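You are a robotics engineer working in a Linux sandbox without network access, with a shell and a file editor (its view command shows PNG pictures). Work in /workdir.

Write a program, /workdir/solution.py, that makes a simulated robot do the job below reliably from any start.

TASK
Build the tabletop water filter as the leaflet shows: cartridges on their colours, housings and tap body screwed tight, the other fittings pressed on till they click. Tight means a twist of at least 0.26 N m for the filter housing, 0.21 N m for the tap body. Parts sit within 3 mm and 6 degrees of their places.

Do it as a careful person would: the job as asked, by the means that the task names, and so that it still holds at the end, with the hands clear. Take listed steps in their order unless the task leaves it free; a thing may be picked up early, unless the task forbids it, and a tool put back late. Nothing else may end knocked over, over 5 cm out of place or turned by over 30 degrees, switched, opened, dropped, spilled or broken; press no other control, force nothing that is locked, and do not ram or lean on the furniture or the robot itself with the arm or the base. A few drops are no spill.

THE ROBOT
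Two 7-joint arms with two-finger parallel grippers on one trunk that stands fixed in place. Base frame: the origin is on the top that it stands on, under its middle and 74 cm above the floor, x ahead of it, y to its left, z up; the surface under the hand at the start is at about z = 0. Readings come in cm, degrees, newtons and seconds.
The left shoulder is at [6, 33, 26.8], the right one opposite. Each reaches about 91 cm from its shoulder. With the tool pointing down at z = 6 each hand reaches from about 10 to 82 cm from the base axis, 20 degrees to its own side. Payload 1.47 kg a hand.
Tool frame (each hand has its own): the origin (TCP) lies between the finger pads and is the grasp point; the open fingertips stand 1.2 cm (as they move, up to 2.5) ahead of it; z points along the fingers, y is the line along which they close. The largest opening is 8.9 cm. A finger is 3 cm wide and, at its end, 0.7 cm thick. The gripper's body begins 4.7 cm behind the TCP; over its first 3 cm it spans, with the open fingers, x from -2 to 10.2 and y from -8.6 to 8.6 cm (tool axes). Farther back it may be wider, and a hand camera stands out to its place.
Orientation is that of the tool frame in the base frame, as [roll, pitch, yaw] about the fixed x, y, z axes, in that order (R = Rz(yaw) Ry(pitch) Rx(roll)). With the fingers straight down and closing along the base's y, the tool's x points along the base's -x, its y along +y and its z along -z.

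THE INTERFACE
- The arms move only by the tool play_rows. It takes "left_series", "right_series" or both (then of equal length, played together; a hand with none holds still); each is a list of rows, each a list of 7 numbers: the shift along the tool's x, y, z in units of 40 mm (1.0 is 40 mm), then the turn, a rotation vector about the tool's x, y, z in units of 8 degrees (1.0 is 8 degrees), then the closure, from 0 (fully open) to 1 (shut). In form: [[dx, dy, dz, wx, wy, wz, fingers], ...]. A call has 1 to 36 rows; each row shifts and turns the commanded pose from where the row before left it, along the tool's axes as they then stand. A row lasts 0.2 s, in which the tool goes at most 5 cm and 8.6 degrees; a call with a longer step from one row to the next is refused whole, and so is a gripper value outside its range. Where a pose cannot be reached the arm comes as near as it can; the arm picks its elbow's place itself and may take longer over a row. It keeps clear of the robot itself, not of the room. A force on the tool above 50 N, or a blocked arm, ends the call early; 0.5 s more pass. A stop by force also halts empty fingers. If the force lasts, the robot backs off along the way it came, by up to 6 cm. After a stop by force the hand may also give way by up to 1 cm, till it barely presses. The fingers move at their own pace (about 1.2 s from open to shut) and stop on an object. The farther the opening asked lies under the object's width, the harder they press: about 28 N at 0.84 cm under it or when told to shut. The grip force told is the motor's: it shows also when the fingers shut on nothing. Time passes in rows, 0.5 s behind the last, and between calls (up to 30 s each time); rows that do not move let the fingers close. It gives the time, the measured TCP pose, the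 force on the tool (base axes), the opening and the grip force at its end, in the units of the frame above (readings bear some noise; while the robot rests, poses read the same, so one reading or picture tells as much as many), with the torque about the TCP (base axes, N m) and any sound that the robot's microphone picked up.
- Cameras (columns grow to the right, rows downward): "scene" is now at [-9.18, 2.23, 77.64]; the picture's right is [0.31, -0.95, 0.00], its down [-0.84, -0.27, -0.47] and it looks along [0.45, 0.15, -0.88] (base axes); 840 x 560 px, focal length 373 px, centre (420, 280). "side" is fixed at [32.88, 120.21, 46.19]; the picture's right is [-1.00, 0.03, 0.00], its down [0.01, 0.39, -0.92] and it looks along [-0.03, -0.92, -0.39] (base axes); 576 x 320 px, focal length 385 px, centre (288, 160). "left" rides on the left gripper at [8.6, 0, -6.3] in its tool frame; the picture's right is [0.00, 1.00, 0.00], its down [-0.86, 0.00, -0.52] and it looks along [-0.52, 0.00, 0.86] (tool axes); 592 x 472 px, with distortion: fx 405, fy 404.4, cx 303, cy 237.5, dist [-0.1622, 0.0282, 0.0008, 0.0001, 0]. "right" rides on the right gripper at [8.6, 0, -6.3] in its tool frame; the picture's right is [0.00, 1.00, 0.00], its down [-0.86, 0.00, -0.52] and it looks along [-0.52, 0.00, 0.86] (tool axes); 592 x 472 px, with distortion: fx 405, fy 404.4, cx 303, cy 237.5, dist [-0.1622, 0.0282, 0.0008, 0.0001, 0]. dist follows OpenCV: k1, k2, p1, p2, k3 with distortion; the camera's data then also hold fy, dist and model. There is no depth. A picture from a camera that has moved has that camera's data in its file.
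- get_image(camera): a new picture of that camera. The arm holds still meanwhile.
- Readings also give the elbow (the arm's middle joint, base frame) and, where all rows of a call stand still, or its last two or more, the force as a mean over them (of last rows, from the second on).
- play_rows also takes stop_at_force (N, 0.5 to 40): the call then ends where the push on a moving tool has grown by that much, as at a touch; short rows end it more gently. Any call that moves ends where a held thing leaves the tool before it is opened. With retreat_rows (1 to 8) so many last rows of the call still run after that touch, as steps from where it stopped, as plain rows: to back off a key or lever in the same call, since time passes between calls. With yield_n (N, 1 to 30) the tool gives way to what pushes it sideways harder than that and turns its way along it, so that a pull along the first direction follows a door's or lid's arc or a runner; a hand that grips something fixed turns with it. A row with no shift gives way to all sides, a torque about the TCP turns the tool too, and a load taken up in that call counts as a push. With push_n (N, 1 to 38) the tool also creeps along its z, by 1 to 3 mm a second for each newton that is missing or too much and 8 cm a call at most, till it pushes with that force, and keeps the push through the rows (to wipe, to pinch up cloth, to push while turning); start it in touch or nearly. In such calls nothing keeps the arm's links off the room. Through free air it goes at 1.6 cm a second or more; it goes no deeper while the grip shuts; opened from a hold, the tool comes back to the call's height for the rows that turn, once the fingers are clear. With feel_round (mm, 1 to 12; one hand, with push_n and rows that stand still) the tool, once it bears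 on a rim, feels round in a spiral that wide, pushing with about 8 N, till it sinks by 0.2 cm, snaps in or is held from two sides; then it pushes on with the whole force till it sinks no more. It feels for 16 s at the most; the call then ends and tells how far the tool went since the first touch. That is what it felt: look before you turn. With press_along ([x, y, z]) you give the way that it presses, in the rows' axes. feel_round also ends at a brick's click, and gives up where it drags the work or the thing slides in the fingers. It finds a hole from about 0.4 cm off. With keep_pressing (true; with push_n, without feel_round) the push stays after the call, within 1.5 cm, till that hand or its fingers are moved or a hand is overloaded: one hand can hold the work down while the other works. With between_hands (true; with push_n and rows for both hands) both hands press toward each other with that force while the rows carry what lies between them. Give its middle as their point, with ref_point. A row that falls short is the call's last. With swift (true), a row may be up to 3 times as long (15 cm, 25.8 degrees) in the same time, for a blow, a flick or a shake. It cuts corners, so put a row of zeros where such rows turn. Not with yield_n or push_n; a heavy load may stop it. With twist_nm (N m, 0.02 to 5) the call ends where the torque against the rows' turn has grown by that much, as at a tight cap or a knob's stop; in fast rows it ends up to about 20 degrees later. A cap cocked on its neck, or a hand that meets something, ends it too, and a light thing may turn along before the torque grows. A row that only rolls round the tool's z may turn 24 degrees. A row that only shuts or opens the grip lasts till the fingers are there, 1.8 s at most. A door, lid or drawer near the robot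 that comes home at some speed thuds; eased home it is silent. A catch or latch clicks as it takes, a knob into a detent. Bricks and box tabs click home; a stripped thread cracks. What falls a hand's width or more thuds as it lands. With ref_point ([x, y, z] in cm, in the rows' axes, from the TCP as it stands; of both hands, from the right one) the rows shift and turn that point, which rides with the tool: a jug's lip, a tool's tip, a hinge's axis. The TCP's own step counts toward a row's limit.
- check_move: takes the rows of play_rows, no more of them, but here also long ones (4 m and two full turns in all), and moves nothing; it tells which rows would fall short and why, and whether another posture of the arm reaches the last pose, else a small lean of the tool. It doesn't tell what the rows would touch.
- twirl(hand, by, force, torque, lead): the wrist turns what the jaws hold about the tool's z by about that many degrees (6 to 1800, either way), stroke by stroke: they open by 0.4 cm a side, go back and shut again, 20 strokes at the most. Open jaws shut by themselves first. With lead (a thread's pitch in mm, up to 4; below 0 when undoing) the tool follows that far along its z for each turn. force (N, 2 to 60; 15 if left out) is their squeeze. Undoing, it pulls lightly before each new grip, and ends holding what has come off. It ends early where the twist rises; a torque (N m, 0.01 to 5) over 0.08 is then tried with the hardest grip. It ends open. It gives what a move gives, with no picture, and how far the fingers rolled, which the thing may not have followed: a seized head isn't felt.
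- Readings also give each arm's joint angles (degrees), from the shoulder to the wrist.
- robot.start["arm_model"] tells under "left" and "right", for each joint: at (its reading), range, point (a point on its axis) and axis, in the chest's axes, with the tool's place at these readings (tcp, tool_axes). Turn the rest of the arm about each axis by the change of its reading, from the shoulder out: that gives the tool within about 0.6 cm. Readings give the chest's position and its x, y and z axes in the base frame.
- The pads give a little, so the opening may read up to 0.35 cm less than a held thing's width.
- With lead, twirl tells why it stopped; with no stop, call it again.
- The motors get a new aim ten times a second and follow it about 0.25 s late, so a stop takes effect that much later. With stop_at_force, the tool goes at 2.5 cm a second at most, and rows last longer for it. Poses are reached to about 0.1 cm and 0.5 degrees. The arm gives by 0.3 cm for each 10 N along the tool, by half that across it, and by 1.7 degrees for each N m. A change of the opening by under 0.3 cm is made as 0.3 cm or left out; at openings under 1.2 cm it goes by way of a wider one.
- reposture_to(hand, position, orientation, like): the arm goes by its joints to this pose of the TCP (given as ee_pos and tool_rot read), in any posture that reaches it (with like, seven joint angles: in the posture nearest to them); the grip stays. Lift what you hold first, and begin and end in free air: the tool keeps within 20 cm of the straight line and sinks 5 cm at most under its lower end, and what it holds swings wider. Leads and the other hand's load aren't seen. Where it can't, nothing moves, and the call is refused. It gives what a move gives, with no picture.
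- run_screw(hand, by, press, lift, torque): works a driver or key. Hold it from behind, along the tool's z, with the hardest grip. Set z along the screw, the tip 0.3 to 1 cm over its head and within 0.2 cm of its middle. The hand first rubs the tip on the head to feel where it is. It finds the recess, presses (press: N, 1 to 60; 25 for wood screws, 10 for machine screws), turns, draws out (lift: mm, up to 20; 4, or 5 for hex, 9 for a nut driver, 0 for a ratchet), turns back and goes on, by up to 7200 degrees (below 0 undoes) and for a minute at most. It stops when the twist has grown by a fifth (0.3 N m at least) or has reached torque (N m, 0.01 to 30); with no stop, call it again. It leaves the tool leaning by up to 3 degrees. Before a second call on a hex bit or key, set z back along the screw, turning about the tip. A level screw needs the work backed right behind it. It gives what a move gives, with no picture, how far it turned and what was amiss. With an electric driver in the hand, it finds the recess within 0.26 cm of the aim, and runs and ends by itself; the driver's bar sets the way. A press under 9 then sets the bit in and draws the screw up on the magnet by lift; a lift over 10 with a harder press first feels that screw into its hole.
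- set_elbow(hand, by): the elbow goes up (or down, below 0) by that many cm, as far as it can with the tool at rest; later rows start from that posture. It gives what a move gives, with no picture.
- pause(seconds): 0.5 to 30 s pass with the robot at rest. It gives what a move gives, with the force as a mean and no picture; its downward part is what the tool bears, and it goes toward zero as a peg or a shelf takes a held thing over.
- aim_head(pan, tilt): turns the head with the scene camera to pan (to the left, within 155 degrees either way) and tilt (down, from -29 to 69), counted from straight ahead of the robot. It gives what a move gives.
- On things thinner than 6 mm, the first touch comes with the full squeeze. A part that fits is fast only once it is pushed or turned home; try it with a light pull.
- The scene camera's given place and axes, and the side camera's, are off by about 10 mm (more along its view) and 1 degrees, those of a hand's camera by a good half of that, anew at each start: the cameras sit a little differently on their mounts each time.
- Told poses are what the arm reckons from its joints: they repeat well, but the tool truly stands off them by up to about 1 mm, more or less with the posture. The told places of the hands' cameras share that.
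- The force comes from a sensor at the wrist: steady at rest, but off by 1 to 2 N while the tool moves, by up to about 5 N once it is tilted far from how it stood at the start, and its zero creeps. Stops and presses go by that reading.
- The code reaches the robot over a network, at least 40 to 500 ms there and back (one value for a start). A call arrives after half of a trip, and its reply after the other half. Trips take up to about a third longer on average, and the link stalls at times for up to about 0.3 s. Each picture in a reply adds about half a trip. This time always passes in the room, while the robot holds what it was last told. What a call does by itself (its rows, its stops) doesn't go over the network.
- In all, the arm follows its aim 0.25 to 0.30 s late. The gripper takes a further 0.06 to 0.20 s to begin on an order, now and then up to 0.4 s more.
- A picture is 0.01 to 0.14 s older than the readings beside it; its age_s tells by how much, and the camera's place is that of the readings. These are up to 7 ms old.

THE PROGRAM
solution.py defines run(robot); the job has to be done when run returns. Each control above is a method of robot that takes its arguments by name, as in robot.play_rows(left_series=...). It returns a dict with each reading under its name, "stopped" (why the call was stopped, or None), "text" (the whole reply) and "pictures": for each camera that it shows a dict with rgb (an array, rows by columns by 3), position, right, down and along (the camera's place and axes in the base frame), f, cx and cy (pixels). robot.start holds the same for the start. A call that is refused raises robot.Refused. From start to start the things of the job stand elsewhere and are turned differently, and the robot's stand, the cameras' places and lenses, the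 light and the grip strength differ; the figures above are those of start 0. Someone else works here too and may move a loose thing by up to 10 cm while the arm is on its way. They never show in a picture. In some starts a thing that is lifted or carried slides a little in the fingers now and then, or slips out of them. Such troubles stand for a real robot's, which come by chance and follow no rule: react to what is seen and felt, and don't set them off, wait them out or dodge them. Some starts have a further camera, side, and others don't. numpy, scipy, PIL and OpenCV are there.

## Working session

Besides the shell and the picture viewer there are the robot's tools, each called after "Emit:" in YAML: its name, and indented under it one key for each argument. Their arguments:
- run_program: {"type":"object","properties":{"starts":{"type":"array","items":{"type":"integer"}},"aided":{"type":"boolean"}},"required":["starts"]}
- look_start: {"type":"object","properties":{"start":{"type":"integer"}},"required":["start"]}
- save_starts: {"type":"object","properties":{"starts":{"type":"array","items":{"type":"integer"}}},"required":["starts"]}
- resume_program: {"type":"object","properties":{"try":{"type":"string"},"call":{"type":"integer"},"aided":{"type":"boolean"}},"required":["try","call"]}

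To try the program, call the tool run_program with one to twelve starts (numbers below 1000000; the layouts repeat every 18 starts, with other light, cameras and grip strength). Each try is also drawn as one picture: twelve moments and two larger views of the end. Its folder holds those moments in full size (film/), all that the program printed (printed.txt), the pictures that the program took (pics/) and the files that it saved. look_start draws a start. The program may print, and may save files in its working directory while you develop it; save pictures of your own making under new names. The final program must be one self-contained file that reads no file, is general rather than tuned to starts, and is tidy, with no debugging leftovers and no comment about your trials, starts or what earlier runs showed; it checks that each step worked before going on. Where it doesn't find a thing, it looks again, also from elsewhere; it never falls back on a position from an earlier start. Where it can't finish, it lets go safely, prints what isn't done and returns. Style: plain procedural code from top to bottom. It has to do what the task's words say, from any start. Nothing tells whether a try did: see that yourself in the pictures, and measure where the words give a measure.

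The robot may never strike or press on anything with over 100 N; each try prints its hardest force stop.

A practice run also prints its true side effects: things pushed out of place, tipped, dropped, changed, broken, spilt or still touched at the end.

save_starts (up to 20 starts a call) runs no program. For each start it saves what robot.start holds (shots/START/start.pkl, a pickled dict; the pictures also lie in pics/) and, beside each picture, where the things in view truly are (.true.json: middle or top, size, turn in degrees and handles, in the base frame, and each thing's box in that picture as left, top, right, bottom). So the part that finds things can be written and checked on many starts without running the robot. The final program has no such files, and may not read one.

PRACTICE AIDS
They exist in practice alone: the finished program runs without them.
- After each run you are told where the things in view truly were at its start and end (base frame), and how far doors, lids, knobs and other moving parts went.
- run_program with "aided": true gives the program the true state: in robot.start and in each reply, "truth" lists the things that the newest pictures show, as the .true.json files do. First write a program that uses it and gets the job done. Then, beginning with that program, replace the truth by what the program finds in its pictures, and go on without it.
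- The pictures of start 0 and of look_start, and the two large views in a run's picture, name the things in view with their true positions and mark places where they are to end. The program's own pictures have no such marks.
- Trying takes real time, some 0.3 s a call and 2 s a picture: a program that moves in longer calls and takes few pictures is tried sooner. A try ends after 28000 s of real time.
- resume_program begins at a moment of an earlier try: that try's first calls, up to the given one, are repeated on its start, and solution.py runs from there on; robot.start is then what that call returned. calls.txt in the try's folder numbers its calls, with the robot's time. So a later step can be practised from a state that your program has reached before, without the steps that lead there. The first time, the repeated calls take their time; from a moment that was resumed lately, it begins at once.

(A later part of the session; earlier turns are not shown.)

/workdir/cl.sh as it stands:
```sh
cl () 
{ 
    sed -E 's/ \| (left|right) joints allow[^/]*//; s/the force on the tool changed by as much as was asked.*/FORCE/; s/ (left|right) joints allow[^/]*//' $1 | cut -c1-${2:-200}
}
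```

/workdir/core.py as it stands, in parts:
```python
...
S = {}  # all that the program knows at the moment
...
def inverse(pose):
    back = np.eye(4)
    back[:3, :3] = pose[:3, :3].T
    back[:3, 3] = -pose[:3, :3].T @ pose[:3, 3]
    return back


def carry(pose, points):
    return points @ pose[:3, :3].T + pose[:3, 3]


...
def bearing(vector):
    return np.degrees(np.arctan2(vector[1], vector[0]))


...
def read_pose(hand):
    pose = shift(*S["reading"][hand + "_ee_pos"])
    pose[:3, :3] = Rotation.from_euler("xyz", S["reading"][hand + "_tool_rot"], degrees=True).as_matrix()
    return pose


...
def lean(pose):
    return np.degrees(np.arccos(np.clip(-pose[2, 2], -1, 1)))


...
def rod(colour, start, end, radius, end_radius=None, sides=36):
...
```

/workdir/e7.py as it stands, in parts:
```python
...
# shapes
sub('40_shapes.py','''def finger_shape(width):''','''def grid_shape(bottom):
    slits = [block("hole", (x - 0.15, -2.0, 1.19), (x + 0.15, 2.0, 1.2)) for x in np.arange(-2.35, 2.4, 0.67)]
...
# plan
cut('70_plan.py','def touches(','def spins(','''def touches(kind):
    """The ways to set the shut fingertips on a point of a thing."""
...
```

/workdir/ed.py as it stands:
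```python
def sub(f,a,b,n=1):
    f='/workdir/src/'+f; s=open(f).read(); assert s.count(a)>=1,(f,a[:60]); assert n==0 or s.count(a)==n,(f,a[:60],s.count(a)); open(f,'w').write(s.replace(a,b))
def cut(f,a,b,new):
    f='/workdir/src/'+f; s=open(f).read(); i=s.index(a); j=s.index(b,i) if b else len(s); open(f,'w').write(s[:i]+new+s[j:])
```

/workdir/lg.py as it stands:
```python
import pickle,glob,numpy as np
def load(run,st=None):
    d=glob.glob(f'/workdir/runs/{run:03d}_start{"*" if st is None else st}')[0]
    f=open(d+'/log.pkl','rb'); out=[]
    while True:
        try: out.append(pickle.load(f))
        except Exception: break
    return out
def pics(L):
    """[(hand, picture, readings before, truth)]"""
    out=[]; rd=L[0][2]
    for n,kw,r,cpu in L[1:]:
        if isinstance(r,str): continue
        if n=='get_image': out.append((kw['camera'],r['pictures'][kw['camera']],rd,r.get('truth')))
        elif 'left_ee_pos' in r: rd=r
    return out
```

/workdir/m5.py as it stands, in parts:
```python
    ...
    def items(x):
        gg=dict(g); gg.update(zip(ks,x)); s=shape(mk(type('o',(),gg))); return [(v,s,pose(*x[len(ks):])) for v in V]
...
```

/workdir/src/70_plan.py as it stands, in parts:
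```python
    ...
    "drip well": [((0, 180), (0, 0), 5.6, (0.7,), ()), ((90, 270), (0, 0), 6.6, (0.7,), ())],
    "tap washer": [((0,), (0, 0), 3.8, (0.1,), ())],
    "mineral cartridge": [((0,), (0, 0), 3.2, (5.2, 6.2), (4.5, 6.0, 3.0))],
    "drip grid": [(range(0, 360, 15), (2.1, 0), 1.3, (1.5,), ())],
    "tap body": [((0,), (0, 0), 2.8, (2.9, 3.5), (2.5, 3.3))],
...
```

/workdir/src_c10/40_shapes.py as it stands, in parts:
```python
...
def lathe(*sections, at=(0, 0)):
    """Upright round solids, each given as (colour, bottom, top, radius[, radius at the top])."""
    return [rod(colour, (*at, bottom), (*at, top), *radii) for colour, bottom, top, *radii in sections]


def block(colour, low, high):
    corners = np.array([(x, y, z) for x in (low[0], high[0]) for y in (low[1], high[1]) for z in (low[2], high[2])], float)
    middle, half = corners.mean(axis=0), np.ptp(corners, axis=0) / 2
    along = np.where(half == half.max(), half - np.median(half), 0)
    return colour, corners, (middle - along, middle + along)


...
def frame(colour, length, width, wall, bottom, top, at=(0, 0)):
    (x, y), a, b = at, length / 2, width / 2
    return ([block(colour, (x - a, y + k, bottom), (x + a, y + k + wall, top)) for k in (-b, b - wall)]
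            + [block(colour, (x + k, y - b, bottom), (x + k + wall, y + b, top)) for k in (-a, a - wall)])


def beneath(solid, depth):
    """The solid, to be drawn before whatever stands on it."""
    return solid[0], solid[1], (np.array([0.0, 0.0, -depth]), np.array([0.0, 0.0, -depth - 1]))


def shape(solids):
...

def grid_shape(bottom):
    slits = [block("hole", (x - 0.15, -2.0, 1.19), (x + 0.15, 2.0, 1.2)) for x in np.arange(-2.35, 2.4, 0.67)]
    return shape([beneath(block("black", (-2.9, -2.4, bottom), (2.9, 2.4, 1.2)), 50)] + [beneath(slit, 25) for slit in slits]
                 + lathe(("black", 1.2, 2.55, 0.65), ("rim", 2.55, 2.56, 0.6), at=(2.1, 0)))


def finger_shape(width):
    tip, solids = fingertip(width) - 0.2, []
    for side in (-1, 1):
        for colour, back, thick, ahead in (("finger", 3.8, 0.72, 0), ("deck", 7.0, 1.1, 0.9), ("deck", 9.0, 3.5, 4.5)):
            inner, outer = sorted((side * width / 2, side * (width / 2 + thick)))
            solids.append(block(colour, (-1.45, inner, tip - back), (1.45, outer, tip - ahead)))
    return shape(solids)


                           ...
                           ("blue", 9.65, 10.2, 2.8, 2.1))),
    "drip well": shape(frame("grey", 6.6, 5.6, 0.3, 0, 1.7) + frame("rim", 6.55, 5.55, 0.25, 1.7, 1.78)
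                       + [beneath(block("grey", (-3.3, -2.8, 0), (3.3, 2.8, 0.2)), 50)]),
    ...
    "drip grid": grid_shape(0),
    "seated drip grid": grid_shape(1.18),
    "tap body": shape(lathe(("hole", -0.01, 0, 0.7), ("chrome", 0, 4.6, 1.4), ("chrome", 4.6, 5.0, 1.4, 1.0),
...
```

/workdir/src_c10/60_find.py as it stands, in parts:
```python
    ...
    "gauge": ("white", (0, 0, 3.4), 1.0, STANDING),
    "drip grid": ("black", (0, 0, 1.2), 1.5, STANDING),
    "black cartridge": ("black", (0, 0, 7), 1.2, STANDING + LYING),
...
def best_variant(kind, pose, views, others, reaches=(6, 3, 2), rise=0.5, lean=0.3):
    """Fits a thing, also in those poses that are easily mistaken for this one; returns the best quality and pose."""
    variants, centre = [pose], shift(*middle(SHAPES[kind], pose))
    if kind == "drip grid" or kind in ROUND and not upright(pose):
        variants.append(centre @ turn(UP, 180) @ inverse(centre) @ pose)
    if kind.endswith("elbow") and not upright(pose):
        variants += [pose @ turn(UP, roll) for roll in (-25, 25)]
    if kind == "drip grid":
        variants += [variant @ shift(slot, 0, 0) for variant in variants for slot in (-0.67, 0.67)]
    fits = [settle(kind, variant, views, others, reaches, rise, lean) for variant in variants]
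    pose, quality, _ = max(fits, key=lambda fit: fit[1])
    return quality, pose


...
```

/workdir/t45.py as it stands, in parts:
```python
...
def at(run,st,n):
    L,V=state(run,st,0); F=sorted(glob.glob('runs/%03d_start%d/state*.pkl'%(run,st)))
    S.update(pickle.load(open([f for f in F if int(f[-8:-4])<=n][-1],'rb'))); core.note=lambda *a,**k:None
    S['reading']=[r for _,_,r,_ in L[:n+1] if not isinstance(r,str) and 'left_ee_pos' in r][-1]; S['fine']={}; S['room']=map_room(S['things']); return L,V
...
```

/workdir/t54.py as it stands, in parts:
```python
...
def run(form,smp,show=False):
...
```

View /workdir/v/a.png

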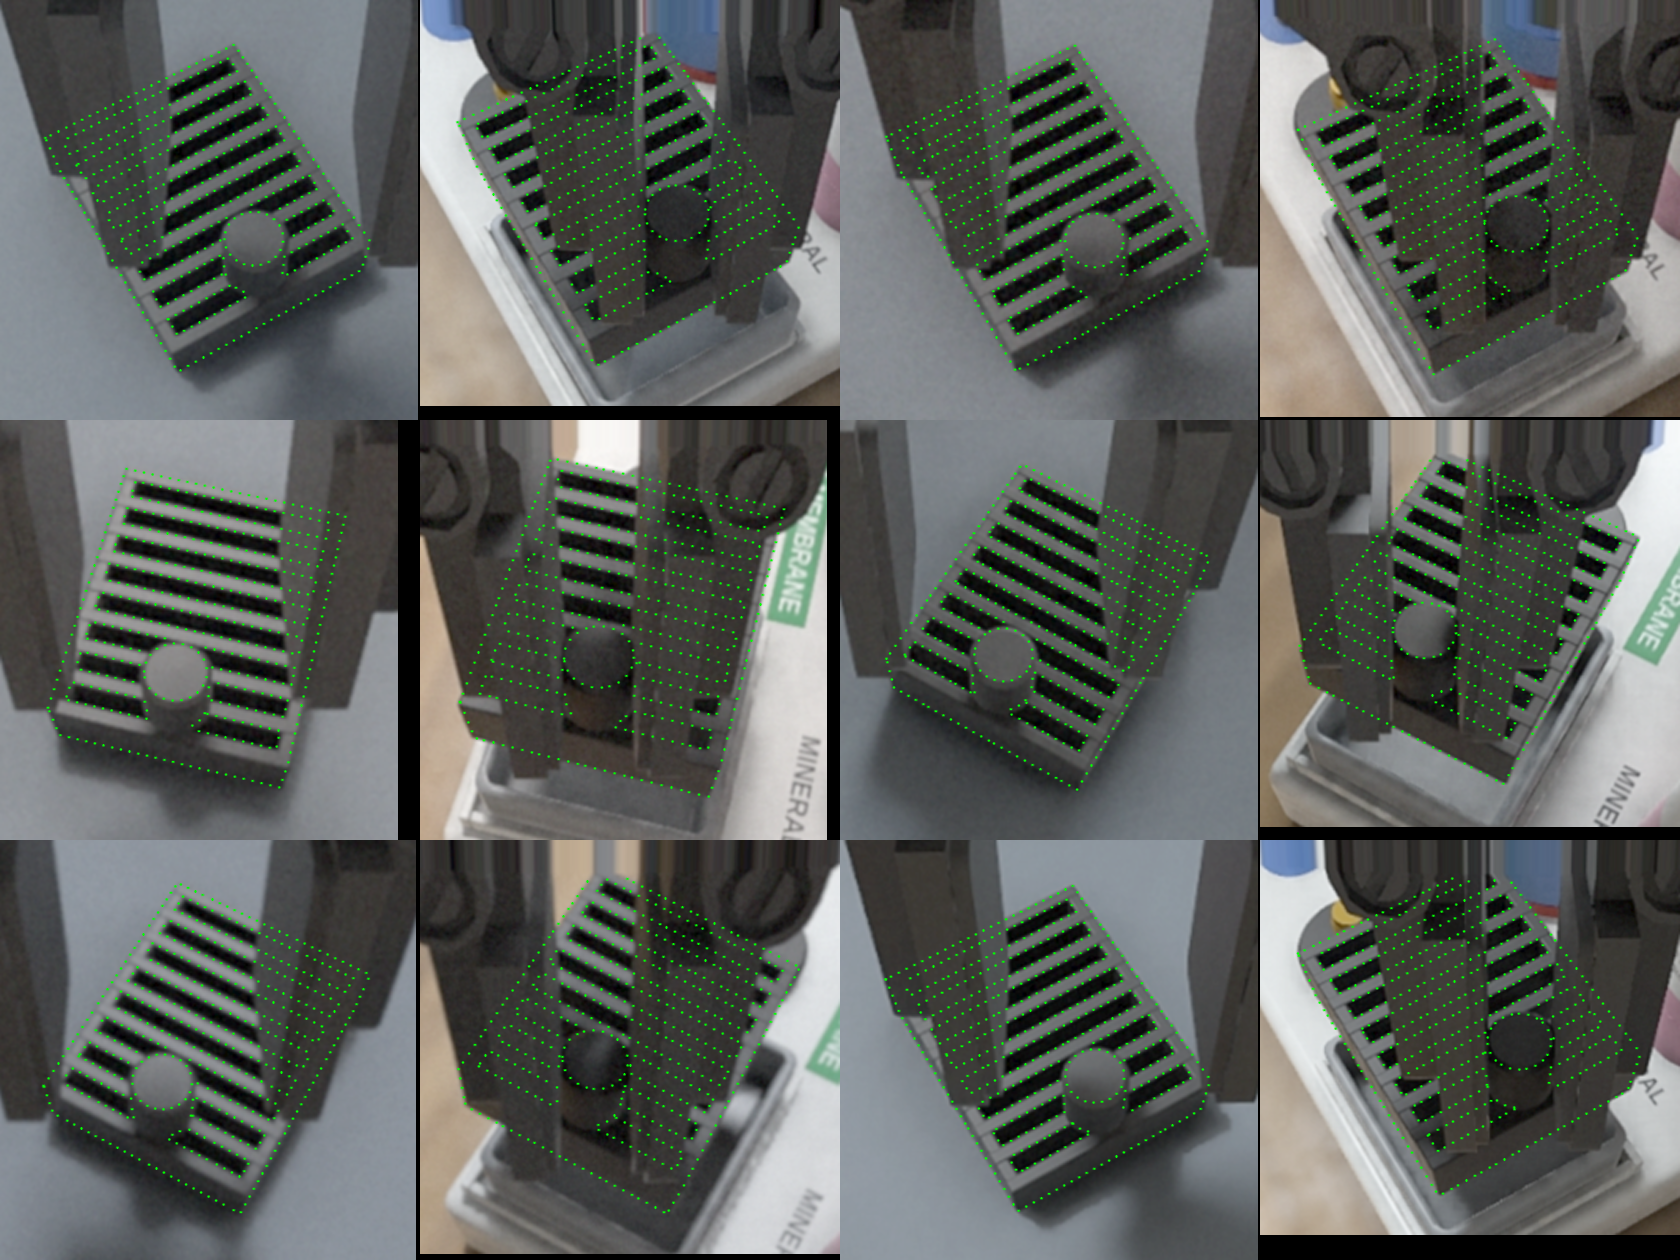

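```bash
cd /workdir && python3 - <<'E'
from ed import *
cut('40_shapes.py','def grid_shape(','def finger_shape(','''def grid_shape(bottom):
    slits = [block("hole", (x - 0.19, -2.08, 1.41), (x + 0.19, 2.08, 1.42)) for x in 0.68 * np.arange(-3.5, 4)]
    plate = block("black", (-2.83, -2.36, bottom), (2.83, 2.36, 1.42))
    return shape([beneath(plate, 50)] + [beneath(slit, 25) for slit in slits]
                 + lathe(("black", 1.42, 2.62, 0.62), ("rim", 2.62, 2.63, 0.57), at=(2.06, 0)))


''')
sub('40_shapes.py','grid_shape(1.18)','grid_shape(1.4)')
cut('40_shapes.py','    "drip well": shape(','    "tap washer"','''    "drip well": shape(frame("grey", 6.54, 5.54, 0.3, 0, 1.56) + frame("rim", 6.55, 5.55, 0.19, 1.69, 1.74)
                       + [beneath(block("grey", (-3.27, -2.77, 0), (3.27, 2.77, 0.1)), 50)]),
''')
sub('70_plan.py','(range(0, 360, 15), (2.1, 0), 1.3, (1.5,), ())','(range(0, 360, 15), (2.06, 0), 1.28, (1.62,), ())')
sub('60_find.py','"drip grid": ("black", (0, 0, 1.2)','"drip grid": ("black", (0, 0, 1.4)')
sub('60_find.py','for slot in (-0.67, 0.67)','for slot in (-0.68, 0.68)')
E
python3 build.py; python3 - <<'E'
import glob,re,numpy as np,collections
np.set_printoptions(precision=2,suppress=True,linewidth=170)
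H=collections.defaultdict(list);Q=collections.defaultdict(list);A=collections.defaultdict(list);T=collections.defaultdict(list)
for f in glob.glob('/workdir/runs/01[014]*/notes.txt'):
    prev=''
    for l in open(f):
        m=re.match(r'\d+ \d+ held ([a-z ]+) ([\d.]+) \[(.*?)\] \| ([\d.]+) \[(.*?)\]',l)
        if m and prev=='grip': H[m[1]].append([float(m[2]),float(m[4]),*map(float,m[3].split()),*map(float,m[5].split())])
        m=re.match(r'\d+ \d+ see ([a-z ]+) ([\d.]+)',l)
        if m: Q[m[1]].append(float(m[2]))
        m=re.match(r'\d+ \d+ after ([a-z ]+) ([\d.]+) \[(.*?)\]',l)
        if m: A[m[1]].append([float(m[2]),*map(float,m[3].split())])
        if len(l.split())>2: prev=l.split()[2]
for k,v in H.items():
    v=np.array(v); m=np.median(v,0); print('%-18s n%2d see %.2f held %.2f/%.2f firm'%(k,len(v),np.median(Q[k]),*m[:2]),m[[2,4,6]],'loose',m[[8,10,12]],'after',np.median(A[k],0)[[0,3]] if A[k] else '')
E
```

```text
ring               n40 see 0.72 held 0.74/0.76 firm [-0.08 -0.04 -0.21] loose [-0.07 -0.08 -0.14] after [0.68 0.18]
yellow cartridge   n12 see 0.64 held 0.57/0.57 firm [-0.04 -0.01  0.17] loose [-0.04 -0.01  0.23] after [ 0.65 -0.03]
black cartridge    n11 see 0.80 held 0.65/0.66 firm [-0.02 -0.03  0.13] loose [-0.02 -0.03  0.14] after [ 0.68 -0.06]
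green cartridge    n12 see 0.65 held 0.61/0.61 firm [-0.02 -0.01  0.28] loose [-0.02 -0.01  0.32] after [0.63 0.  ]
housing            n39 see 0.54 held 0.55/0.56 firm [-0.02 -0.05  0.1 ] loose [ 0.01 -0.09  0.06] after [0.72 0.12]
tap washer         n 8 see 0.58 held 0.56/0.57 firm [-0.12  0.07  1.06] loose [-0.15  0.12  1.09] after [ 0.72 -0.2 ]
drip well          n 9 see 0.42 held 0.33/0.40 firm [-0.03  0.03 -0.72] loose [-0.17  0.2  -1.74] after [0.45 0.07]
mineral cartridge  n17 see 0.64 held 0.59/0.59 firm [ 0.04 -0.04 -0.29] loose [ 0.05 -0.03 -0.44] after [0.6  0.12]
drip grid          n14 see 0.54 held 0.39/0.41 firm [-0.01 -0.01 -0.09] loose [ 0.01 -0.08  0.33] after [0.57 0.53]
tap body           n18 see 0.52 held 0.53/0.54 firm [-0.03 -0.03  0.15] loose [-0.04 -0.01  0.13] after [ 0.59 -0.02]
flow knob          n 3 see 0.62 held 0.44/0.56 firm [ 0.    0.01 -0.06] loose [-0.07  0.12 -4.19] after [0.59 0.01]
orange elbow       n11 see 0.68 held 0.64/0.66 firm [-0.05  0.02 -0.07] loose [-0.09  0.06 -0.15] after [ 0.51 -0.05]
red elbow          n 9 see 0.69 held 0.69/0.70 firm [-0.02  0.01 -0.14] loose [-0.07  0.06 -0.42] after [ 0.56 -0.06]
gauge              n 3 see 0.46 held 0.52/0.52 firm [-0.02  0.02  0.07] loose [-0.08  0.07 -0.09] after [ 0.59 -0.27]
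spout              n 4 see 0.46 held 0.53/0.61 firm [ 0.05 -0.01  0.15] loose [ 0.13  0.16 -1.46] after [0.65 0.16]
```

```bash
cd /workdir && sed -i 's/==(.see.,.grip.,.held.)\]\[:1\]/==("see","grip","held")][:1]/' t53.py && python3 t53.py 'tap washer' 'flow knob' 'gauge' 'spout' 'tap body' 2>&1 | sed 's/np.float64//g'
cat > t55.py <<'E'
from t54 import *
M={
'tap_washer':(lambda r,h,c,ri,b:shape(lathe(('black',b,h-c,r),('black',h-c,h,r,r-c),('hole',h,h+.01,ri))),[1.9,.6,.02,.68,0]),
'flow_knob':(lambda r,h,h1,rt,b:shape(lathe(('hole',-.01,0,.52),('blue',b,h1,r),('blue',h1,h,r,rt))),[1.4,2.2,2.0,1.15,0]),
'gauge':(lambda rs,h0,h1,r,rw,hw:shape(lathe(('hole',-.01,0,.52),('yellow',0,h0,rs),('chrome',h0,h1,r),('white',hw-.02,hw,rw))),[.88,1.8,3.38,2,1.88,3.4]),
'tap_body':(lambda r,h0,h1,rt,hn,rn,b:shape(lathe(('hole',-.01,0,.7),('chrome',b,h0,r),('chrome',h0,h1,r,rt),('yellow',h1,hn,rn))),[1.4,4.6,5,1,6.3,.5,0]),
'spout':(lambda R,zc,r,rs,hs,z0,z1,rb:shape(lathe(('chrome',0,hs,rs),('chrome',hs,hs+.4,rs,r))+[rod('chrome',a,b,r,sides=16) for a,b in pairwise([(0,0,hs+.4)]+[(R-R*np.cos(a),0,zc+R*np.sin(a)) for a in np.radians(np.arange(0,181,15))]+[(2*R,0,z1)])]+lathe(('black',z0,z1,rb),at=(2*R,0))),[3.35,6.85,.6,.95,2.2,5.1,6.15,.65]),
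}
import t54
for k in sys.argv[1:]:
    smp=pickle.load(open('smp_%s.pkl'%k,'rb')); f,x=M[k]; x=np.array(x,float); best=run(f(*x),smp); print(k,best,x)
    for step in (.08,.04,.02):
        for i in range(len(x)):
            for sg in (1,-1):
                ok=False
                while True:
                    y=x.copy(); y[i]+=sg*step; q=run(f(*y),smp)
                    if q>best+.002: best,x,ok=q,y,True
                    else: break
                if ok: break
    print(round(best,3),x.round(3).tolist(),flush=True)
    run(f(*x),smp,True); import shutil; shutil.copy('v/a.png','v/%s.png'%k)
E
(python3 t55.py tap_body spout > /tmp/g.txt 2>&1 &) ; timeout 500 python3 t55.py tap_washer flow_knob gauge; sleep 60; cat /tmp/g.txt
```

```text
tap washer [(21, (1.2)), (23, (1.2)), (24, (1.2)), (25, (1.2)), (26, (1.2)), (41, (1.2)), (42, (1.2)), (44, (1.2))]
flow knob [(21, (0.01)), (23, (0.51)), (24, (0.01)), (25, (0.01))]
gauge [(21, (0.01)), (23, (0.01)), (24, (0.01)), (25, (-0.55))]
spout [(23, (0.5)), (24, (0.5)), (25, (0.5)), (44, (0.5))]
tap body [(21, (1.4)), (23, (1.4)), (24, (0.51)), (25, (1.4)), (26, (1.9)), (41, (1.4)), (42, (0.51)), (44, (1.9))]
tap_washer 0.5355358893996905 [1.9  0.6  0.02 0.68 0.  ]
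0.609 [1.9, 0.52, 0.1, 0.66, -0.12]
21 0.60 0.61 [-0.   -0.02 -0.    0.    0.18  0.09] 0.62 [ 0.01 -0.02 -0.03 -0.    0.63  0.34]
23 0.58 0.63 [-0.16 -0.13 -0.01 -0.23  0.83  1.33] 0.65 [-0.1  -0.15 -0.1  -0.39  1.92  2.16]
24 0.61 0.62 [-0.01 -0.1  -0.02  0.    0.31 -0.22] 0.63 [ 0.05 -0.1  -0.12 -0.03  1.28 -0.21]
25 0.65 0.61 [-0.09  0.05 -0.    0.07  0.14  0.18] 0.62 [-0.09  0.06 -0.01  0.22  0.47  0.46]
26 0.62 0.54 [-0.09 -0.05  0.04  0.01  0.38 -0.01] 0.55 [-0.1  -0.05  0.06  0.01  0.28  0.01]
41 0.57 0.66 [-0.1  -0.03 -0.02  0.01  0.36 -0.06] 0.66 [-0.05 -0.02 -0.07  0.02  0.96 -0.16]
42 0.63 0.61 [-0.02  0.05 -0.   -0.06  0.32  0.44] 0.62 [ 0.04  0.05 -0.09 -0.04  1.21  0.39]
44 0.63 0.57 [-0.09  0.04  0.05 -0.02  0.58  0.04] 0.58 [-0.13  0.04  0.09 -0.02  0.4   0.22]
flow_knob 0.5031910647999693 [1.4  2.2  2.   1.15 0.  ]
0.523 [1.4, 2.28, 1.92, 1.11, 0.0]
21 0.45 0.45 [ 0.02  0.06 -0.01  0.01  0.05  0.  ] 0.45 [ 0.01  0.06 -0.02  0.07  0.9   0.04]
23 0.65 0.41 [-0.16  0.02 -0.05 -0.01 -0.4   0.1 ] 0.53 [-0.1   0.02  0.   -0.31 -8.67  1.24]
24 0.57 0.49 [-0.17 -0.03  0.03 -0.04 -0.49 -0.69] 0.54 [-0.02 -0.03  0.01  0.04 -3.8  -0.14]
25 0.62 0.54 [-0.15  0.    0.02 -0.05 -0.33 -0.66] 0.56 [-0.21  0.    0.06 -0.   -0.7  -0.26]
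gauge 0.4510131333874572 [0.88 1.8  3.38 2.   1.88 3.4 ]
0.469 [0.88, 1.76, 3.22, 2.0, 1.88, 3.4]
21 0.48 0.40 [-0.05 -0.11  0.05 -0.07  0.94  0.03] 0.50 [ 0.   -0.07 -0.04  0.    3.59 -0.42]
23 0.46 0.17 [-0.01  0.04 -0.02 -0.11 -0.11  0.27] 0.18 [ 0.16  0.03 -0.17 -0.33  0.81  0.74]
24 0.50 0.52 [-0.01 -0.08 -0.01 -0.03  0.07  0.28] 0.52 [ 0.   -0.09 -0.01 -0.12  0.1   0.49]
25 0.66 0.56 [ 0.03  0.04 -0.06 -0.   -0.45 -0.15] 0.57 [ 0.06  0.04 -0.1   0.03 -0.09 -0.01]
tap_body 0.5968566340905277 [1.4 4.6 5.  1.  6.3 0.5 0. ]
0.61 [1.4, 4.64, 5.0, 1.08, 6.3, 0.5, 0.0]
21 0.57 0.44 [-0.01 -0.01 -0.01 -0.    1.56 -0.24] 0.50 [ 0.   -0.02 -0.01  0.01  2.42  0.01]
23 0.67 0.46 [-0.02  0.06 -0.05 -0.04 -0.01 -0.34] 0.46 [ 0.    0.06 -0.08 -0.12  1.04 -0.54]
24 0.48 0.59 [ 0.03 -0.1  -0.08  0.19  0.47  0.17] 0.59 [ 0.08 -0.1  -0.12  0.2   0.07  0.18]
25 0.69 0.76 [ 0.02  0.   -0.02 -0.1   0.02  0.19] 0.77 [ 0.03  0.   -0.03 -0.26  0.12  0.02]
26 0.61 0.71 [ 0.   -0.08  0.08 -0.19  0.06 -0.01] 0.73 [-0.02 -0.07  0.09 -0.47  0.24 -0.29]
41 0.53 0.59 [ 0.02 -0.01 -0.05 -0.   -0.25  0.23] 0.59 [ 0.05 -0.01 -0.08  0.    0.02  0.23]
42 0.57 0.67 [-0.    0.08 -0.03 -0.15  0.26 -0.38] 0.66 [ 0.    0.08 -0.04 -0.18  0.3   0.2 ]
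44 0.66 0.76 [ 0.   -0.04  0.04  0.02  0.08 -0.12] 0.77 [-0.02 -0.03  0.07  0.08  0.22 -0.09]
spout 0.49731464542720616 [3.35 6.85 0.6  0.95 2.2  5.1  6.15 0.65]
0.538 [3.35, 7.01, 0.58, 0.99, 2.16, 5.1, 6.17, 0.65]
23 0.42 0.57 [ 0.09 -0.1   0.01 -0.    0.23 -0.59] 0.58 [ 0.09 -0.11  0.12 -0.11 -0.12 -0.81]
24 0.45 0.63 [ 0.17  0.03  0.01 -0.12  0.48  0.42] 0.66 [ 0.21  0.02 -0.1  -0.42  0.75  0.12]
25 0.47 0.71 [0.16 0.05 0.   0.   0.58 0.46] 0.73 [ 0.13  0.05 -0.13  0.02  1.38  0.53]
44 0.57 0.49 [-0.1  -0.02  0.03 -0.21 -0.56  0.31] 0.53 [-0.05 -0.03 -0.06 -0.85 -2.35  0.5 ]
```

```bash
cd /workdir && python3 - <<'E'
import cv2,numpy as np
I=[cv2.imread('v/%s.png'%k) for k in ('tap_washer','flow_knob','gauge','spout')]
W=max(i.shape[1] for i in I)
R=[np.pad(i[:h],((0,0),(0,W-i.shape[1]),(0,0))) for i,h in zip(I,(420,840,840,840))]
cv2.imwrite('v/a.png',cv2.resize(np.vstack(R),None,fx=.68,fy=.68,interpolation=cv2.INTER_AREA))
E
```

```text
(no output)
```

View /workdir/v/a.png

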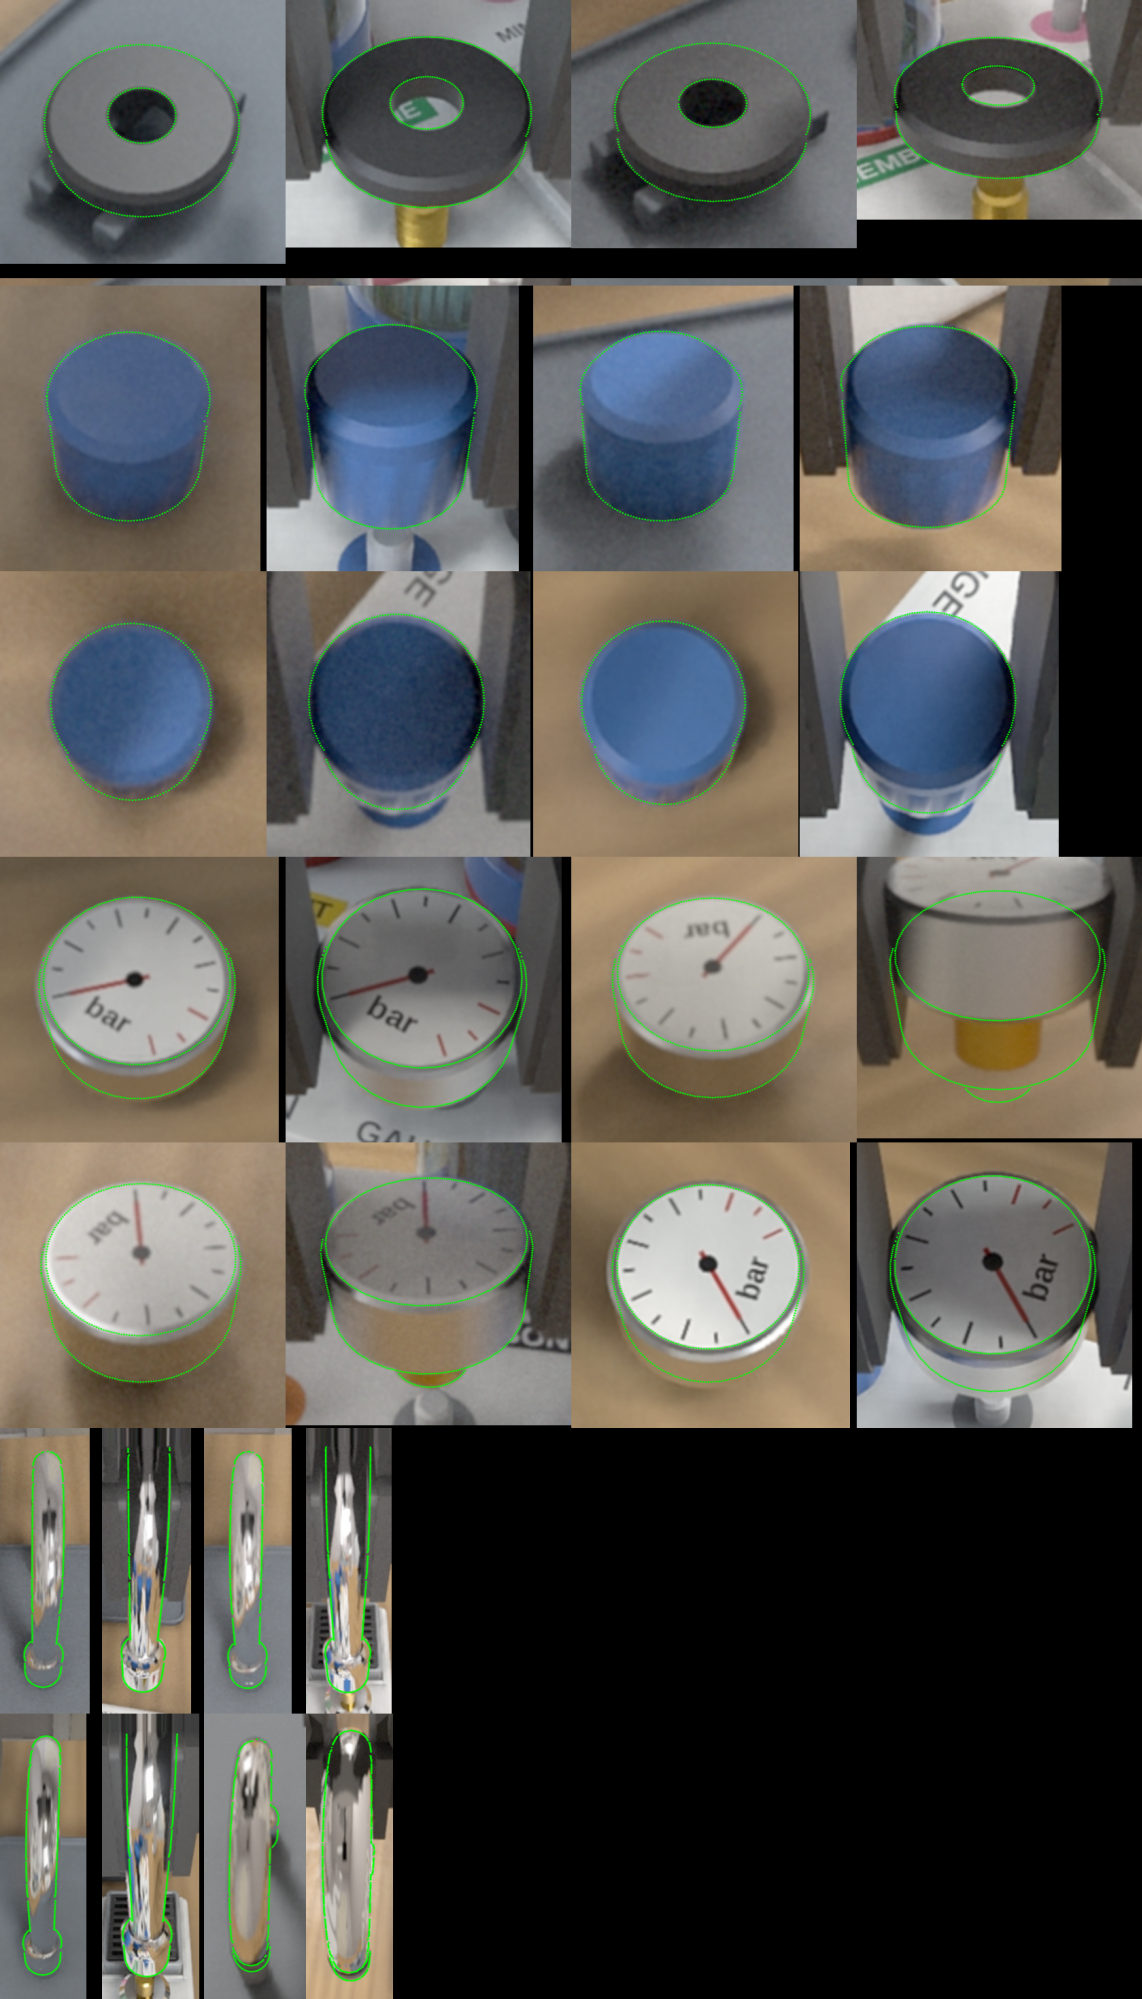

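```bash
cd /workdir && . ./cl.sh; cl runs/011_start23/notes.txt 150 | grep -E '^[0-9]' | grep -A22 -m1 'PLAN gauge' | grep -v 'base base'; grep -hE "^[0-9]+ [0-9]+ (touch|felt) (flow|gauge|spout|tap|orange|red|mineral)" runs/011*/notes.txt runs/010*/notes.txt| cut -c1-60 | sort -k4,5 -s | awk '{printf "%s | ", $0; if (NR%3==0) print ""}'; python3 - <<'E'
import lg
L=lg.load(14,42); print([t for t in L[0][2]['truth'] if t['name'] in('tap washer','sealing ring')][:4])
E
```

```text
965 2051 PLAN gauge left True 0 0.06 4.00 0.80 [6.95 -17.1 0.01]
972 2073 TROUBLE the left hand did not get there: None left hand out of reach, approached as far as the arm can: row 1 (row 1: the arm would meet the 
973 2074 PLAN gauge left True 0 0.06 4.00 0.80 [6.95 -17.1 0.01]
975 2078 see gauge 0.45 [-0.10 0.19 0.03 2.45 3.37 -1.95]
976 2081 down gauge 0.01 [0 0.01 -0.01 -0.04 0.05 0] None
977 2083 grip gauge 3.92 27.6
978 2087 TROUBLE the left hand did not get there: stopped in row 20 (left hand): the force on the tool passed its limit at 50 N (the readings are from
983 2096 held gauge 0.13 [-0.18 -0.01 -0.04 -0.02 -0.01 0.06] | 0.23 [0.06 0 0.40 0.07 15.1 -0.16]
985 2098 held gauge 0.18 [0 -0.01 0 -0.02 0.03 0.20] | 0.19 [0.15 -0.02 -0.13 -0.14 0.62 0.43]
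986 2101 set gauge -0.44
988 2104 PLAN gauge left True 0 0.06 4.00 0.80 [48.2 12.3 0.01]
990 2107 see gauge 0.43 [-0.03 0.02 0.03 3.07 2.92 1.09]
991 2110 down gauge -0.03 [0.04 0.06 0.03 0.30 0.11 0.20] None
992 2112 grip gauge 3.92 27.9
993 2118 TROUBLE the left hand did not get there: stopped in row 28 (left hand): the force on the tool passed its limit at 50 N (the readings are from
996 2124 held gauge 0.08 [0.06 -0.01 0.01 -0.01 0 0.04] | 0.25 [0.27 0.01 -0.23 0.47 13.4 -1.18]
998 2126 held gauge 0.20 [0.01 0 0 -0.02 0.13 0.07] | 0.20 [0.09 -0.01 -0.07 0.05 0.44 -0.20]
999 2130 set gauge -0.38
1001 2133 PLAN gauge left True 0 0.06 4.00 0.80 [48.3 12.2 0.01]
1003 2136 see gauge 0.45 [-0.25 -0.05 0.02 0.18 4.21 0.39]
1004 2139 down gauge -0.01 [0.06 0.05 0.01 0.23 0.28 -0.15] None
1005 2142 grip gauge 4.00 26.7
1006 2148 TROUBLE the left hand did not get there: stopped in row 31 (left hand): the force on the tool passed its limit at 50 N (the readings are fro
494 1213 touch flow knob 1.06 [-0.09 0.04] [-0.40 1.50 0.60  | 497 1219 felt flow knob -0.13 [-0.11 0.06] snap | 436 953 touch flow knob 1.02 [-0.12 0.06] [-0.60 0.60 -0.50  | 
439 958 felt flow knob 0.02 [-0.11 0.01]  | 365 755 touch flow knob 0.94 [0.01 -0.09] [0.80 -0.50 1.60]  | 369 759 felt flow knob 0.82 [-0.02 -0.10] snap | 
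555 1371 touch gauge 0.09 [-0.05 0.01] [0.40 -0.10 0.80 0.01 | 532 1136 touch gauge 0.22 [0.09 -0.01] [0.50 -0.10 1.10 0.02 | 400 827 touch gauge 2.45 [1.84 -0.95] [-0.20 -0.20 -0.50]  | 
346 761 touch mineral cartridge 1.20 [0 -0.03] [-0.40 -0.10  | 349 765 felt mineral cartridge 1.17 [-0.01 -0.02]  | 354 770 felt mineral cartridge 0.67 [0.02 0.05]  | 
345 869 touch mineral cartridge 1.23 [0.10 -0.07] [0 0 1.80  | 348 873 felt mineral cartridge 1.22 [0.10 -0.07]  | 354 882 felt mineral cartridge 0.60 [0.07 -0.02]  | 
295 650 touch mineral cartridge 1.12 [0.06 -0.05] [0.50 0.20 | 298 654 felt mineral cartridge 1.13 [0.03 -0.05]  | 303 660 felt mineral cartridge 0.60 [-0.05 -0.03]  | 
265 602 touch mineral cartridge 1.30 [0.07 -0.01] [0 0.40 0  | 268 606 felt mineral cartridge 1.21 [0.08 -0.01]  | 274 612 felt mineral cartridge 0.64 [0.04 0.01]  | 
289 609 touch mineral cartridge 1.30 [0.06 0] [0.10 -0.20 -0 | 294 615 felt mineral cartridge 0.64 [0.04 0.05]  | 789 1680 touch orange elbow 2.68 [-0.10 -0.04] [-0.10 0.30 0 | 
811 1739 touch orange elbow 2.80 [-0.02 0.03] [0.80 0 0.60 - | 824 1768 touch orange elbow 2.77 [-0.07 0.11] [-0.20 1.50 0. | 845 1815 touch orange elbow 2.75 [-0.09 -0.02] [0.50 0.60 0. | 
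862 1853 touch orange elbow 3.49 [-0.18 -0.02] [0.50 0.50 0. | 889 1913 touch orange elbow 3.11 [-0.01 0.03] [-0.50 1.20 0. | 474 1024 touch orange elbow 1.13 [-0.07 0.01] [0.70 -0.40 0  | 
477 1028 felt orange elbow 0.75 [-0.05 0.02]  | 937 2010 touch red elbow -0.32 [-0.04 -0.02] [0.20 -0.20 -0. | 539 1336 touch red elbow 1.09 [-0.06 0.03] [0.10 0.40 0.90 0 | 
542 1341 felt red elbow 0.04 [-0.10 0.03]  | 516 1108 touch red elbow 0.10 [-0.04 -0.02] [0.30 0.20 1.40  | 1123 2419 touch spout -0.32 [-0.01 0.08] [0.10 -0.40 0 0.07  | 
581 1423 felt spout 0.17 [-0.16 0.04]  | 552 1171 touch spout 0.52 [-0.01 -0.02] [-0.30 -0.50 0.30 -0 | 578 1418 touch spout 1.36 [0.07 -0.12] [0.10 -0.20 0.90 0.03 | 
476 998 touch tap body 0.75 [-0.02 0.02] [-0.20 0.50 1.30 0. | 385 948 touch tap body 0.71 [-0.08 -0.04] [0.10 -0.20 1.30 - | 354 774 touch tap body 0.68 [-0.04 0.01] [0.10 0.30 1.20 0.0 | 
361 776 touch tap body 1.17 [-0.02 0.03] [-0.50 0 -0.10 0.01 | 276 615 touch tap washer 1.05 [-0.05 -0.04] [-0.20 0 -0.30 - | 279 619 felt tap washer 0.04 [-0.06 -0.03]  | 
303 765 touch tap washer 0.94 [-0.08 -0.08] [0.30 0 0.40 -0. | 306 770 felt tap washer 0.93 [-0.09 -0.05]  | 308 774 touch tap washer 0.04 [-0.14 -0.03] [0.20 0 -0.20 -0 | 
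250 556 touch tap washer 1.03 [-0.03 0.01] [0 -0.20 0.10 0.0 | 253 560 felt tap washer 0.03 [-0.03 -0.02]  | 226 506 touch tap washer 0 [-0.03 0.03] [0.10 -0.10 -0.50 0. | 
245 531 touch tap washer -0.04 [-0.10 -0.08] [0.20 -0.20 0]  | [{'name': 'sealing ring', 'centre': [21.4, 38.6, 1.4], 'size': [5.6, 5.6, 0.4], 'yaw': -90.0, 'tilt': 0, 'foot_top_z': [1.2, 1.7]}, {'name': 'sealing ring', 'centre': [21.4, 30.0, 1.4], 'size': [5.6, 5.6, 0.4], 'yaw': -90.0, 'tilt': 0, 'foot_top_z': [1.2, 1.7]}, {'name': 'sealing ring', 'centre': [21.4, 21.4, 1.4], 'size': [5.6, 5.6, 0.4], 'yaw': -90.0, 'tilt': 0, 'foot_top_z': [1.2, 1.7]}, {'name': 'tap washer', 'centre': [23.5, -47.1, 1.5], 'size': [3.8, 3.8, 0.6], 'yaw': -89.0, 'tilt': 0, 'foot_top_z': [1.2, 1.8]}]
```

```bash
cd /workdir && cat > t56.py <<'E'
from t45 import *
L,V=at(11,23,977); b=S['base']['pose']; print(np.linalg.svd(b[:3,:3])[1])
for n in (978,993,1006):
    r=L[n][2]; S['reading']=r; print(n,carry(inverse(b),np.array(r['left_ee_pos'])),r['left_contact_force'],lean(read_pose('left')),bearing((inverse(b)@read_pose('left'))[:3,0]),r['stopped'][:250])
print([(t['kind'],carry(inverse(b),t['pose'][:3,3]).round(1).tolist(),t.get('mounted')) for t in S['things'] if t['kind'] not in('ring',)])
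E
python3 t56.py; ls runs/011_start23 | head; . ./cl.sh; cl runs/011_start23/notes.txt 130 | grep -E '^[0-9]+ [0-9]+ (TROUBLE|ERROR|LOST)' | cut -c1-110 | awk '{k=$4$5$6$7$8$9; if(k!=p) print; p=k}' | head -30
```

```text
[1. 1. 1.]
978 [-3.64 -3.68 17.28] [0.3, -1.6, -0.9] 0.6082759525556014 -60.25791109685097 stopped in row 20 (left hand): the force on the tool passed its limit at 50 N (the readings are from after the stop); the commanded pose is now the measured one
993 [-3.56 -3.59 16.92] [-0.3, -0.2, 1.6] 0.8062253718047709 -59.85791029215604 stopped in row 28 (left hand): the force on the tool passed its limit at 50 N (the readings are from after the stop); the commanded pose is now the measured one
1006 [-3.75 -3.75 16.9 ] [-1.5, -0.2, 1.8] 1.236926368107564 -60.157830748848816 stopped in row 31 (left hand): the force on the tool passed its limit at 50 N (the readings are from after the stop); the commanded pose is now the measured one
[('base', [-0.0, 0.0, 0.0], None), ('ring tray', [-37.0, 2.0, 0.0], None), ('peg tray', [30.7, 3.0, 0.0], None), ('housing', [5.1, 3.3, 4.2], True), ('housing', [-11.9, 3.3, 4.2], True), ('housing', [-3.4, 3.3, 4.2], True), ('green cartridge', [5.1, 3.3, 3.7], True), ('yellow cartridge', [-11.9, 3.3, 3.7], True), ('mineral cartridge', [12.9, 3.3, 3.7], True), ('orange elbow', [-33.1, 6.7, 0.5], None), ('flow knob', [-11.8, 14.5, 0.0], None), ('gauge', [9.2, -21.2, 0.1], None), ('drip grid', [12.3, -4.0, 4.1], True), ('black cartridge', [-3.4, 3.3, 3.7], True), ('tap washer', [5.6, -4.2, 3.7], True), ('drip well', [12.3, -4.0, 3.7], True), ('spout', [35.4, 11.1, 0.5], None), ('tap body', [7.3, 14.3, 0.0], None), ('red elbow', [-14.3, -4.9, 0.0], None)]
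calls.txt
film
film.png
log.pkl
notes.txt
o
pics
printed.txt
solution.py
state0044.pkl
110 218 TROUBLE the ring has slid in the fingers
373 802 TROUBLE the drip grid does not sit right
385 827 TROUBLE the fingers did not get the drip grid
431 900 TROUBLE the drip grid does not go onto its seat
551 1177 TROUBLE the tap body does not come tight
557 1186 LOST it has slipped out of the fingers/ stops so far: 2, the hardest at 50 N / stopped in row 4 (left
563 1200 LOST the tap body is not where it was/ stops so far: 2, the hardest at 50 N
568 1217 TROUBLE the left hand did not get there: stopped in row 19 (left hand): the force on the tool passed 
578 1236 LOST the tap body is not where it was/ stops so far: 3, the hardest at 50 N
585 1253 TROUBLE the fingers met something beside the tap body/ stops so far: 3, the hardest at 50 N / stopped
593 1266 ERROR tap body TimeoutError('cap') "solution.py", line 407, in command
603 1285 TROUBLE the right hand did not get there: stopped in row 3 (right hand): the force on the tool passed
737 1570 TROUBLE the left hand did not get there: stopped in row 4 (left hand): the force on the tool passed i
748 1596 ERROR flow knob TimeoutError('cap') "solution.py", line 407, in command
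774 1651 TROUBLE the spot for the orange elbow is not free/ stops so far: 13, the hardest at 55 N / stopped in
789 1680 TROUBLE the orange elbow does not go onto its seat/ stops so far: 13, the hardest at 55 N / stopped i
896 1926 ERROR orange elbow TimeoutError('cap') "solution.py", line 407, in command
922 1978 TROUBLE the spot for the red elbow is not free/ stops so far: 19, the hardest at 55 N / stopped in ro
956 2034 TROUBLE the red elbow does not sit right/ stops so far: 19, the hardest at 55 N
960 2041 LOST the red elbow is not where it was/ stops so far: 19, the hardest at 55 N
965 2051 ERROR red elbow Trouble('no hand finds a way to move it') / stops so far: 19, the hardest at 55 N
972 2073 TROUBLE the left hand did not get there: None left hand out of reach, approached as far as the arm ca
1107 2385 ERROR gauge TimeoutError('cap') ile "solution.py", line 688, in look
1134 2431 TROUBLE the spout does not sit right/ stops so far: 29, the hardest at 102 N
1137 2434 LOST the spout is not where it was/ stops so far: 29, the hardest at 102 N
1141 2443 ERROR spout Trouble('no hand finds a way to move it') / stops so far: 29, the hardest at 102 N
```

```bash
cd /workdir && python3 - <<'E'
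s=open('t55.py').read()
s=s.replace("'tap_washer':(","'flow_knob+':(lambda r,h,h1,rt,b:shape(lathe(('hole',-.01,0,.52),('blue',b,h1,r),('blue',h1,h,r,rt),('top',h,h+.01,rt))),[1.4,2.2,1.92,1.11,0]),\n'tap_washer+':(lambda r,h,c,ri,b:shape(lathe(('black',b,h-c,r),('black',h-c,h,r,r-c),('top',h,h+.01,r-c),('bore',h+.01,h+.02,ri))),[1.9,.6,.12,.66,0]),\n'gauge+':(lambda rs,h0,h1,r,rw,hw:shape(lathe(('hole',-.01,0,.52),('yellow',0,h0,rs),('chrome',h0,h1,r),('chrome',h1,hw,r,rw),('top',hw,hw+.01,rw))),[.88,1.8,3.25,2.03,1.88,3.4]),\n'tap_washer':(").replace("%k,'rb'","%k.strip('+'),'rb'")
open('t55.py','w').write(s)
E
(python3 t55.py gauge+ > /tmp/g.txt 2>&1 &) ; timeout 500 python3 t55.py flow_knob+ tap_washer+; cat /tmp/g.txt
```

```text
flow_knob+ 0.34802148399364696 [1.4  2.2  1.92 1.11 0.  ]
0.491 [1.42, 2.24, 1.96, 1.19, 0.08]
21 0.39 0.59 [-0.    0.05  0.   -0.02 -0.2  -0.08] 0.59 [-0.    0.05  0.01 -0.04 -0.32 -0.3 ]
23 0.61 0.27 [-0.15  0.03 -0.05  0.01 -0.18  0.02] 0.31 [-0.1   0.01 -0.1   0.02 -2.4  -0.06]
24 0.43 0.48 [-0.05 -0.02 -0.04  0.06 -0.36  0.69] 0.53 [-0.14 -0.02  0.08  0.06 -3.63  0.79]
25 0.62 0.53 [-0.02  0.01 -0.03  0.03 -0.53  0.38] 0.58 [-0.1   0.01  0.07 -0.05 -3.26 -0.08]
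tap_washer+ 0.6636482422767 [1.9  0.6  0.12 0.66 0.  ]
0.67 [1.9, 0.6, 0.14, 0.66, 0.0]
21 0.68 0.75 [ 0.03 -0.03 -0.   -0.06 -0.01 -0.01] 0.74 [ 0.03 -0.03 -0.01 -0.13  0.05 -0.18]
23 0.61 0.72 [-0.12 -0.14  0.   -0.26  0.54  1.43] 0.74 [-0.12 -0.16  0.01 -0.47  0.69  2.19]
24 0.62 0.72 [ 0.02 -0.11 -0.   -0.01  0.06 -0.25] 0.72 [ 0.03 -0.11 -0.02 -0.1   0.17 -0.45]
25 0.65 0.72 [-0.04  0.06 -0.02  0.06 -0.23  0.11] 0.73 [-0.03  0.07 -0.02  0.22 -0.4   0.46]
26 0.64 0.64 [-0.05 -0.06  0.03 -0.04  0.2   0.14] 0.64 [-0.06 -0.07  0.04 -0.17  0.09  0.31]
41 0.56 0.72 [-0.05 -0.01 -0.01  0.04  0.09 -0.37] 0.73 [-0.04 -0.01 -0.02  0.03  0.15 -0.54]
42 0.63 0.72 [ 0.03  0.05  0.   -0.03  0.14  0.14] 0.72 [ 0.03  0.05 -0.01 -0.08  0.22 -0.04]
44 0.66 0.68 [-0.05  0.03  0.04  0.01  0.33 -0.12] 0.68 [-0.08  0.04  0.08  0.03  0.1  -0.11]
gauge+ 0.49325255626714093 [0.88 1.8  3.25 2.03 1.88 3.4 ]
0.511 [0.86, 1.88, 3.25, 2.01, 1.9, 3.44]
21 0.60 0.55 [ 0.04 -0.07 -0.05 -0.01 -0.14  0.08] 0.56 [ 0.07 -0.07 -0.08 -0.16  0.13 -0.56]
23 0.49 0.18 [-0.01  0.01 -0.   -0.1   0.15  0.28] 0.19 [ 0.12  0.01 -0.1  -0.24  1.12  0.61]
24 0.60 0.54 [ 0.   -0.07  0.01 -0.14  0.15  0.3 ] 0.54 [-0.   -0.08  0.01 -0.29  0.19  0.27]
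25 0.55 0.57 [-0.04  0.04 -0.01  0.    0.07 -0.22] 0.57 [-0.04  0.04 -0.01  0.    0.15 -0.09]
```

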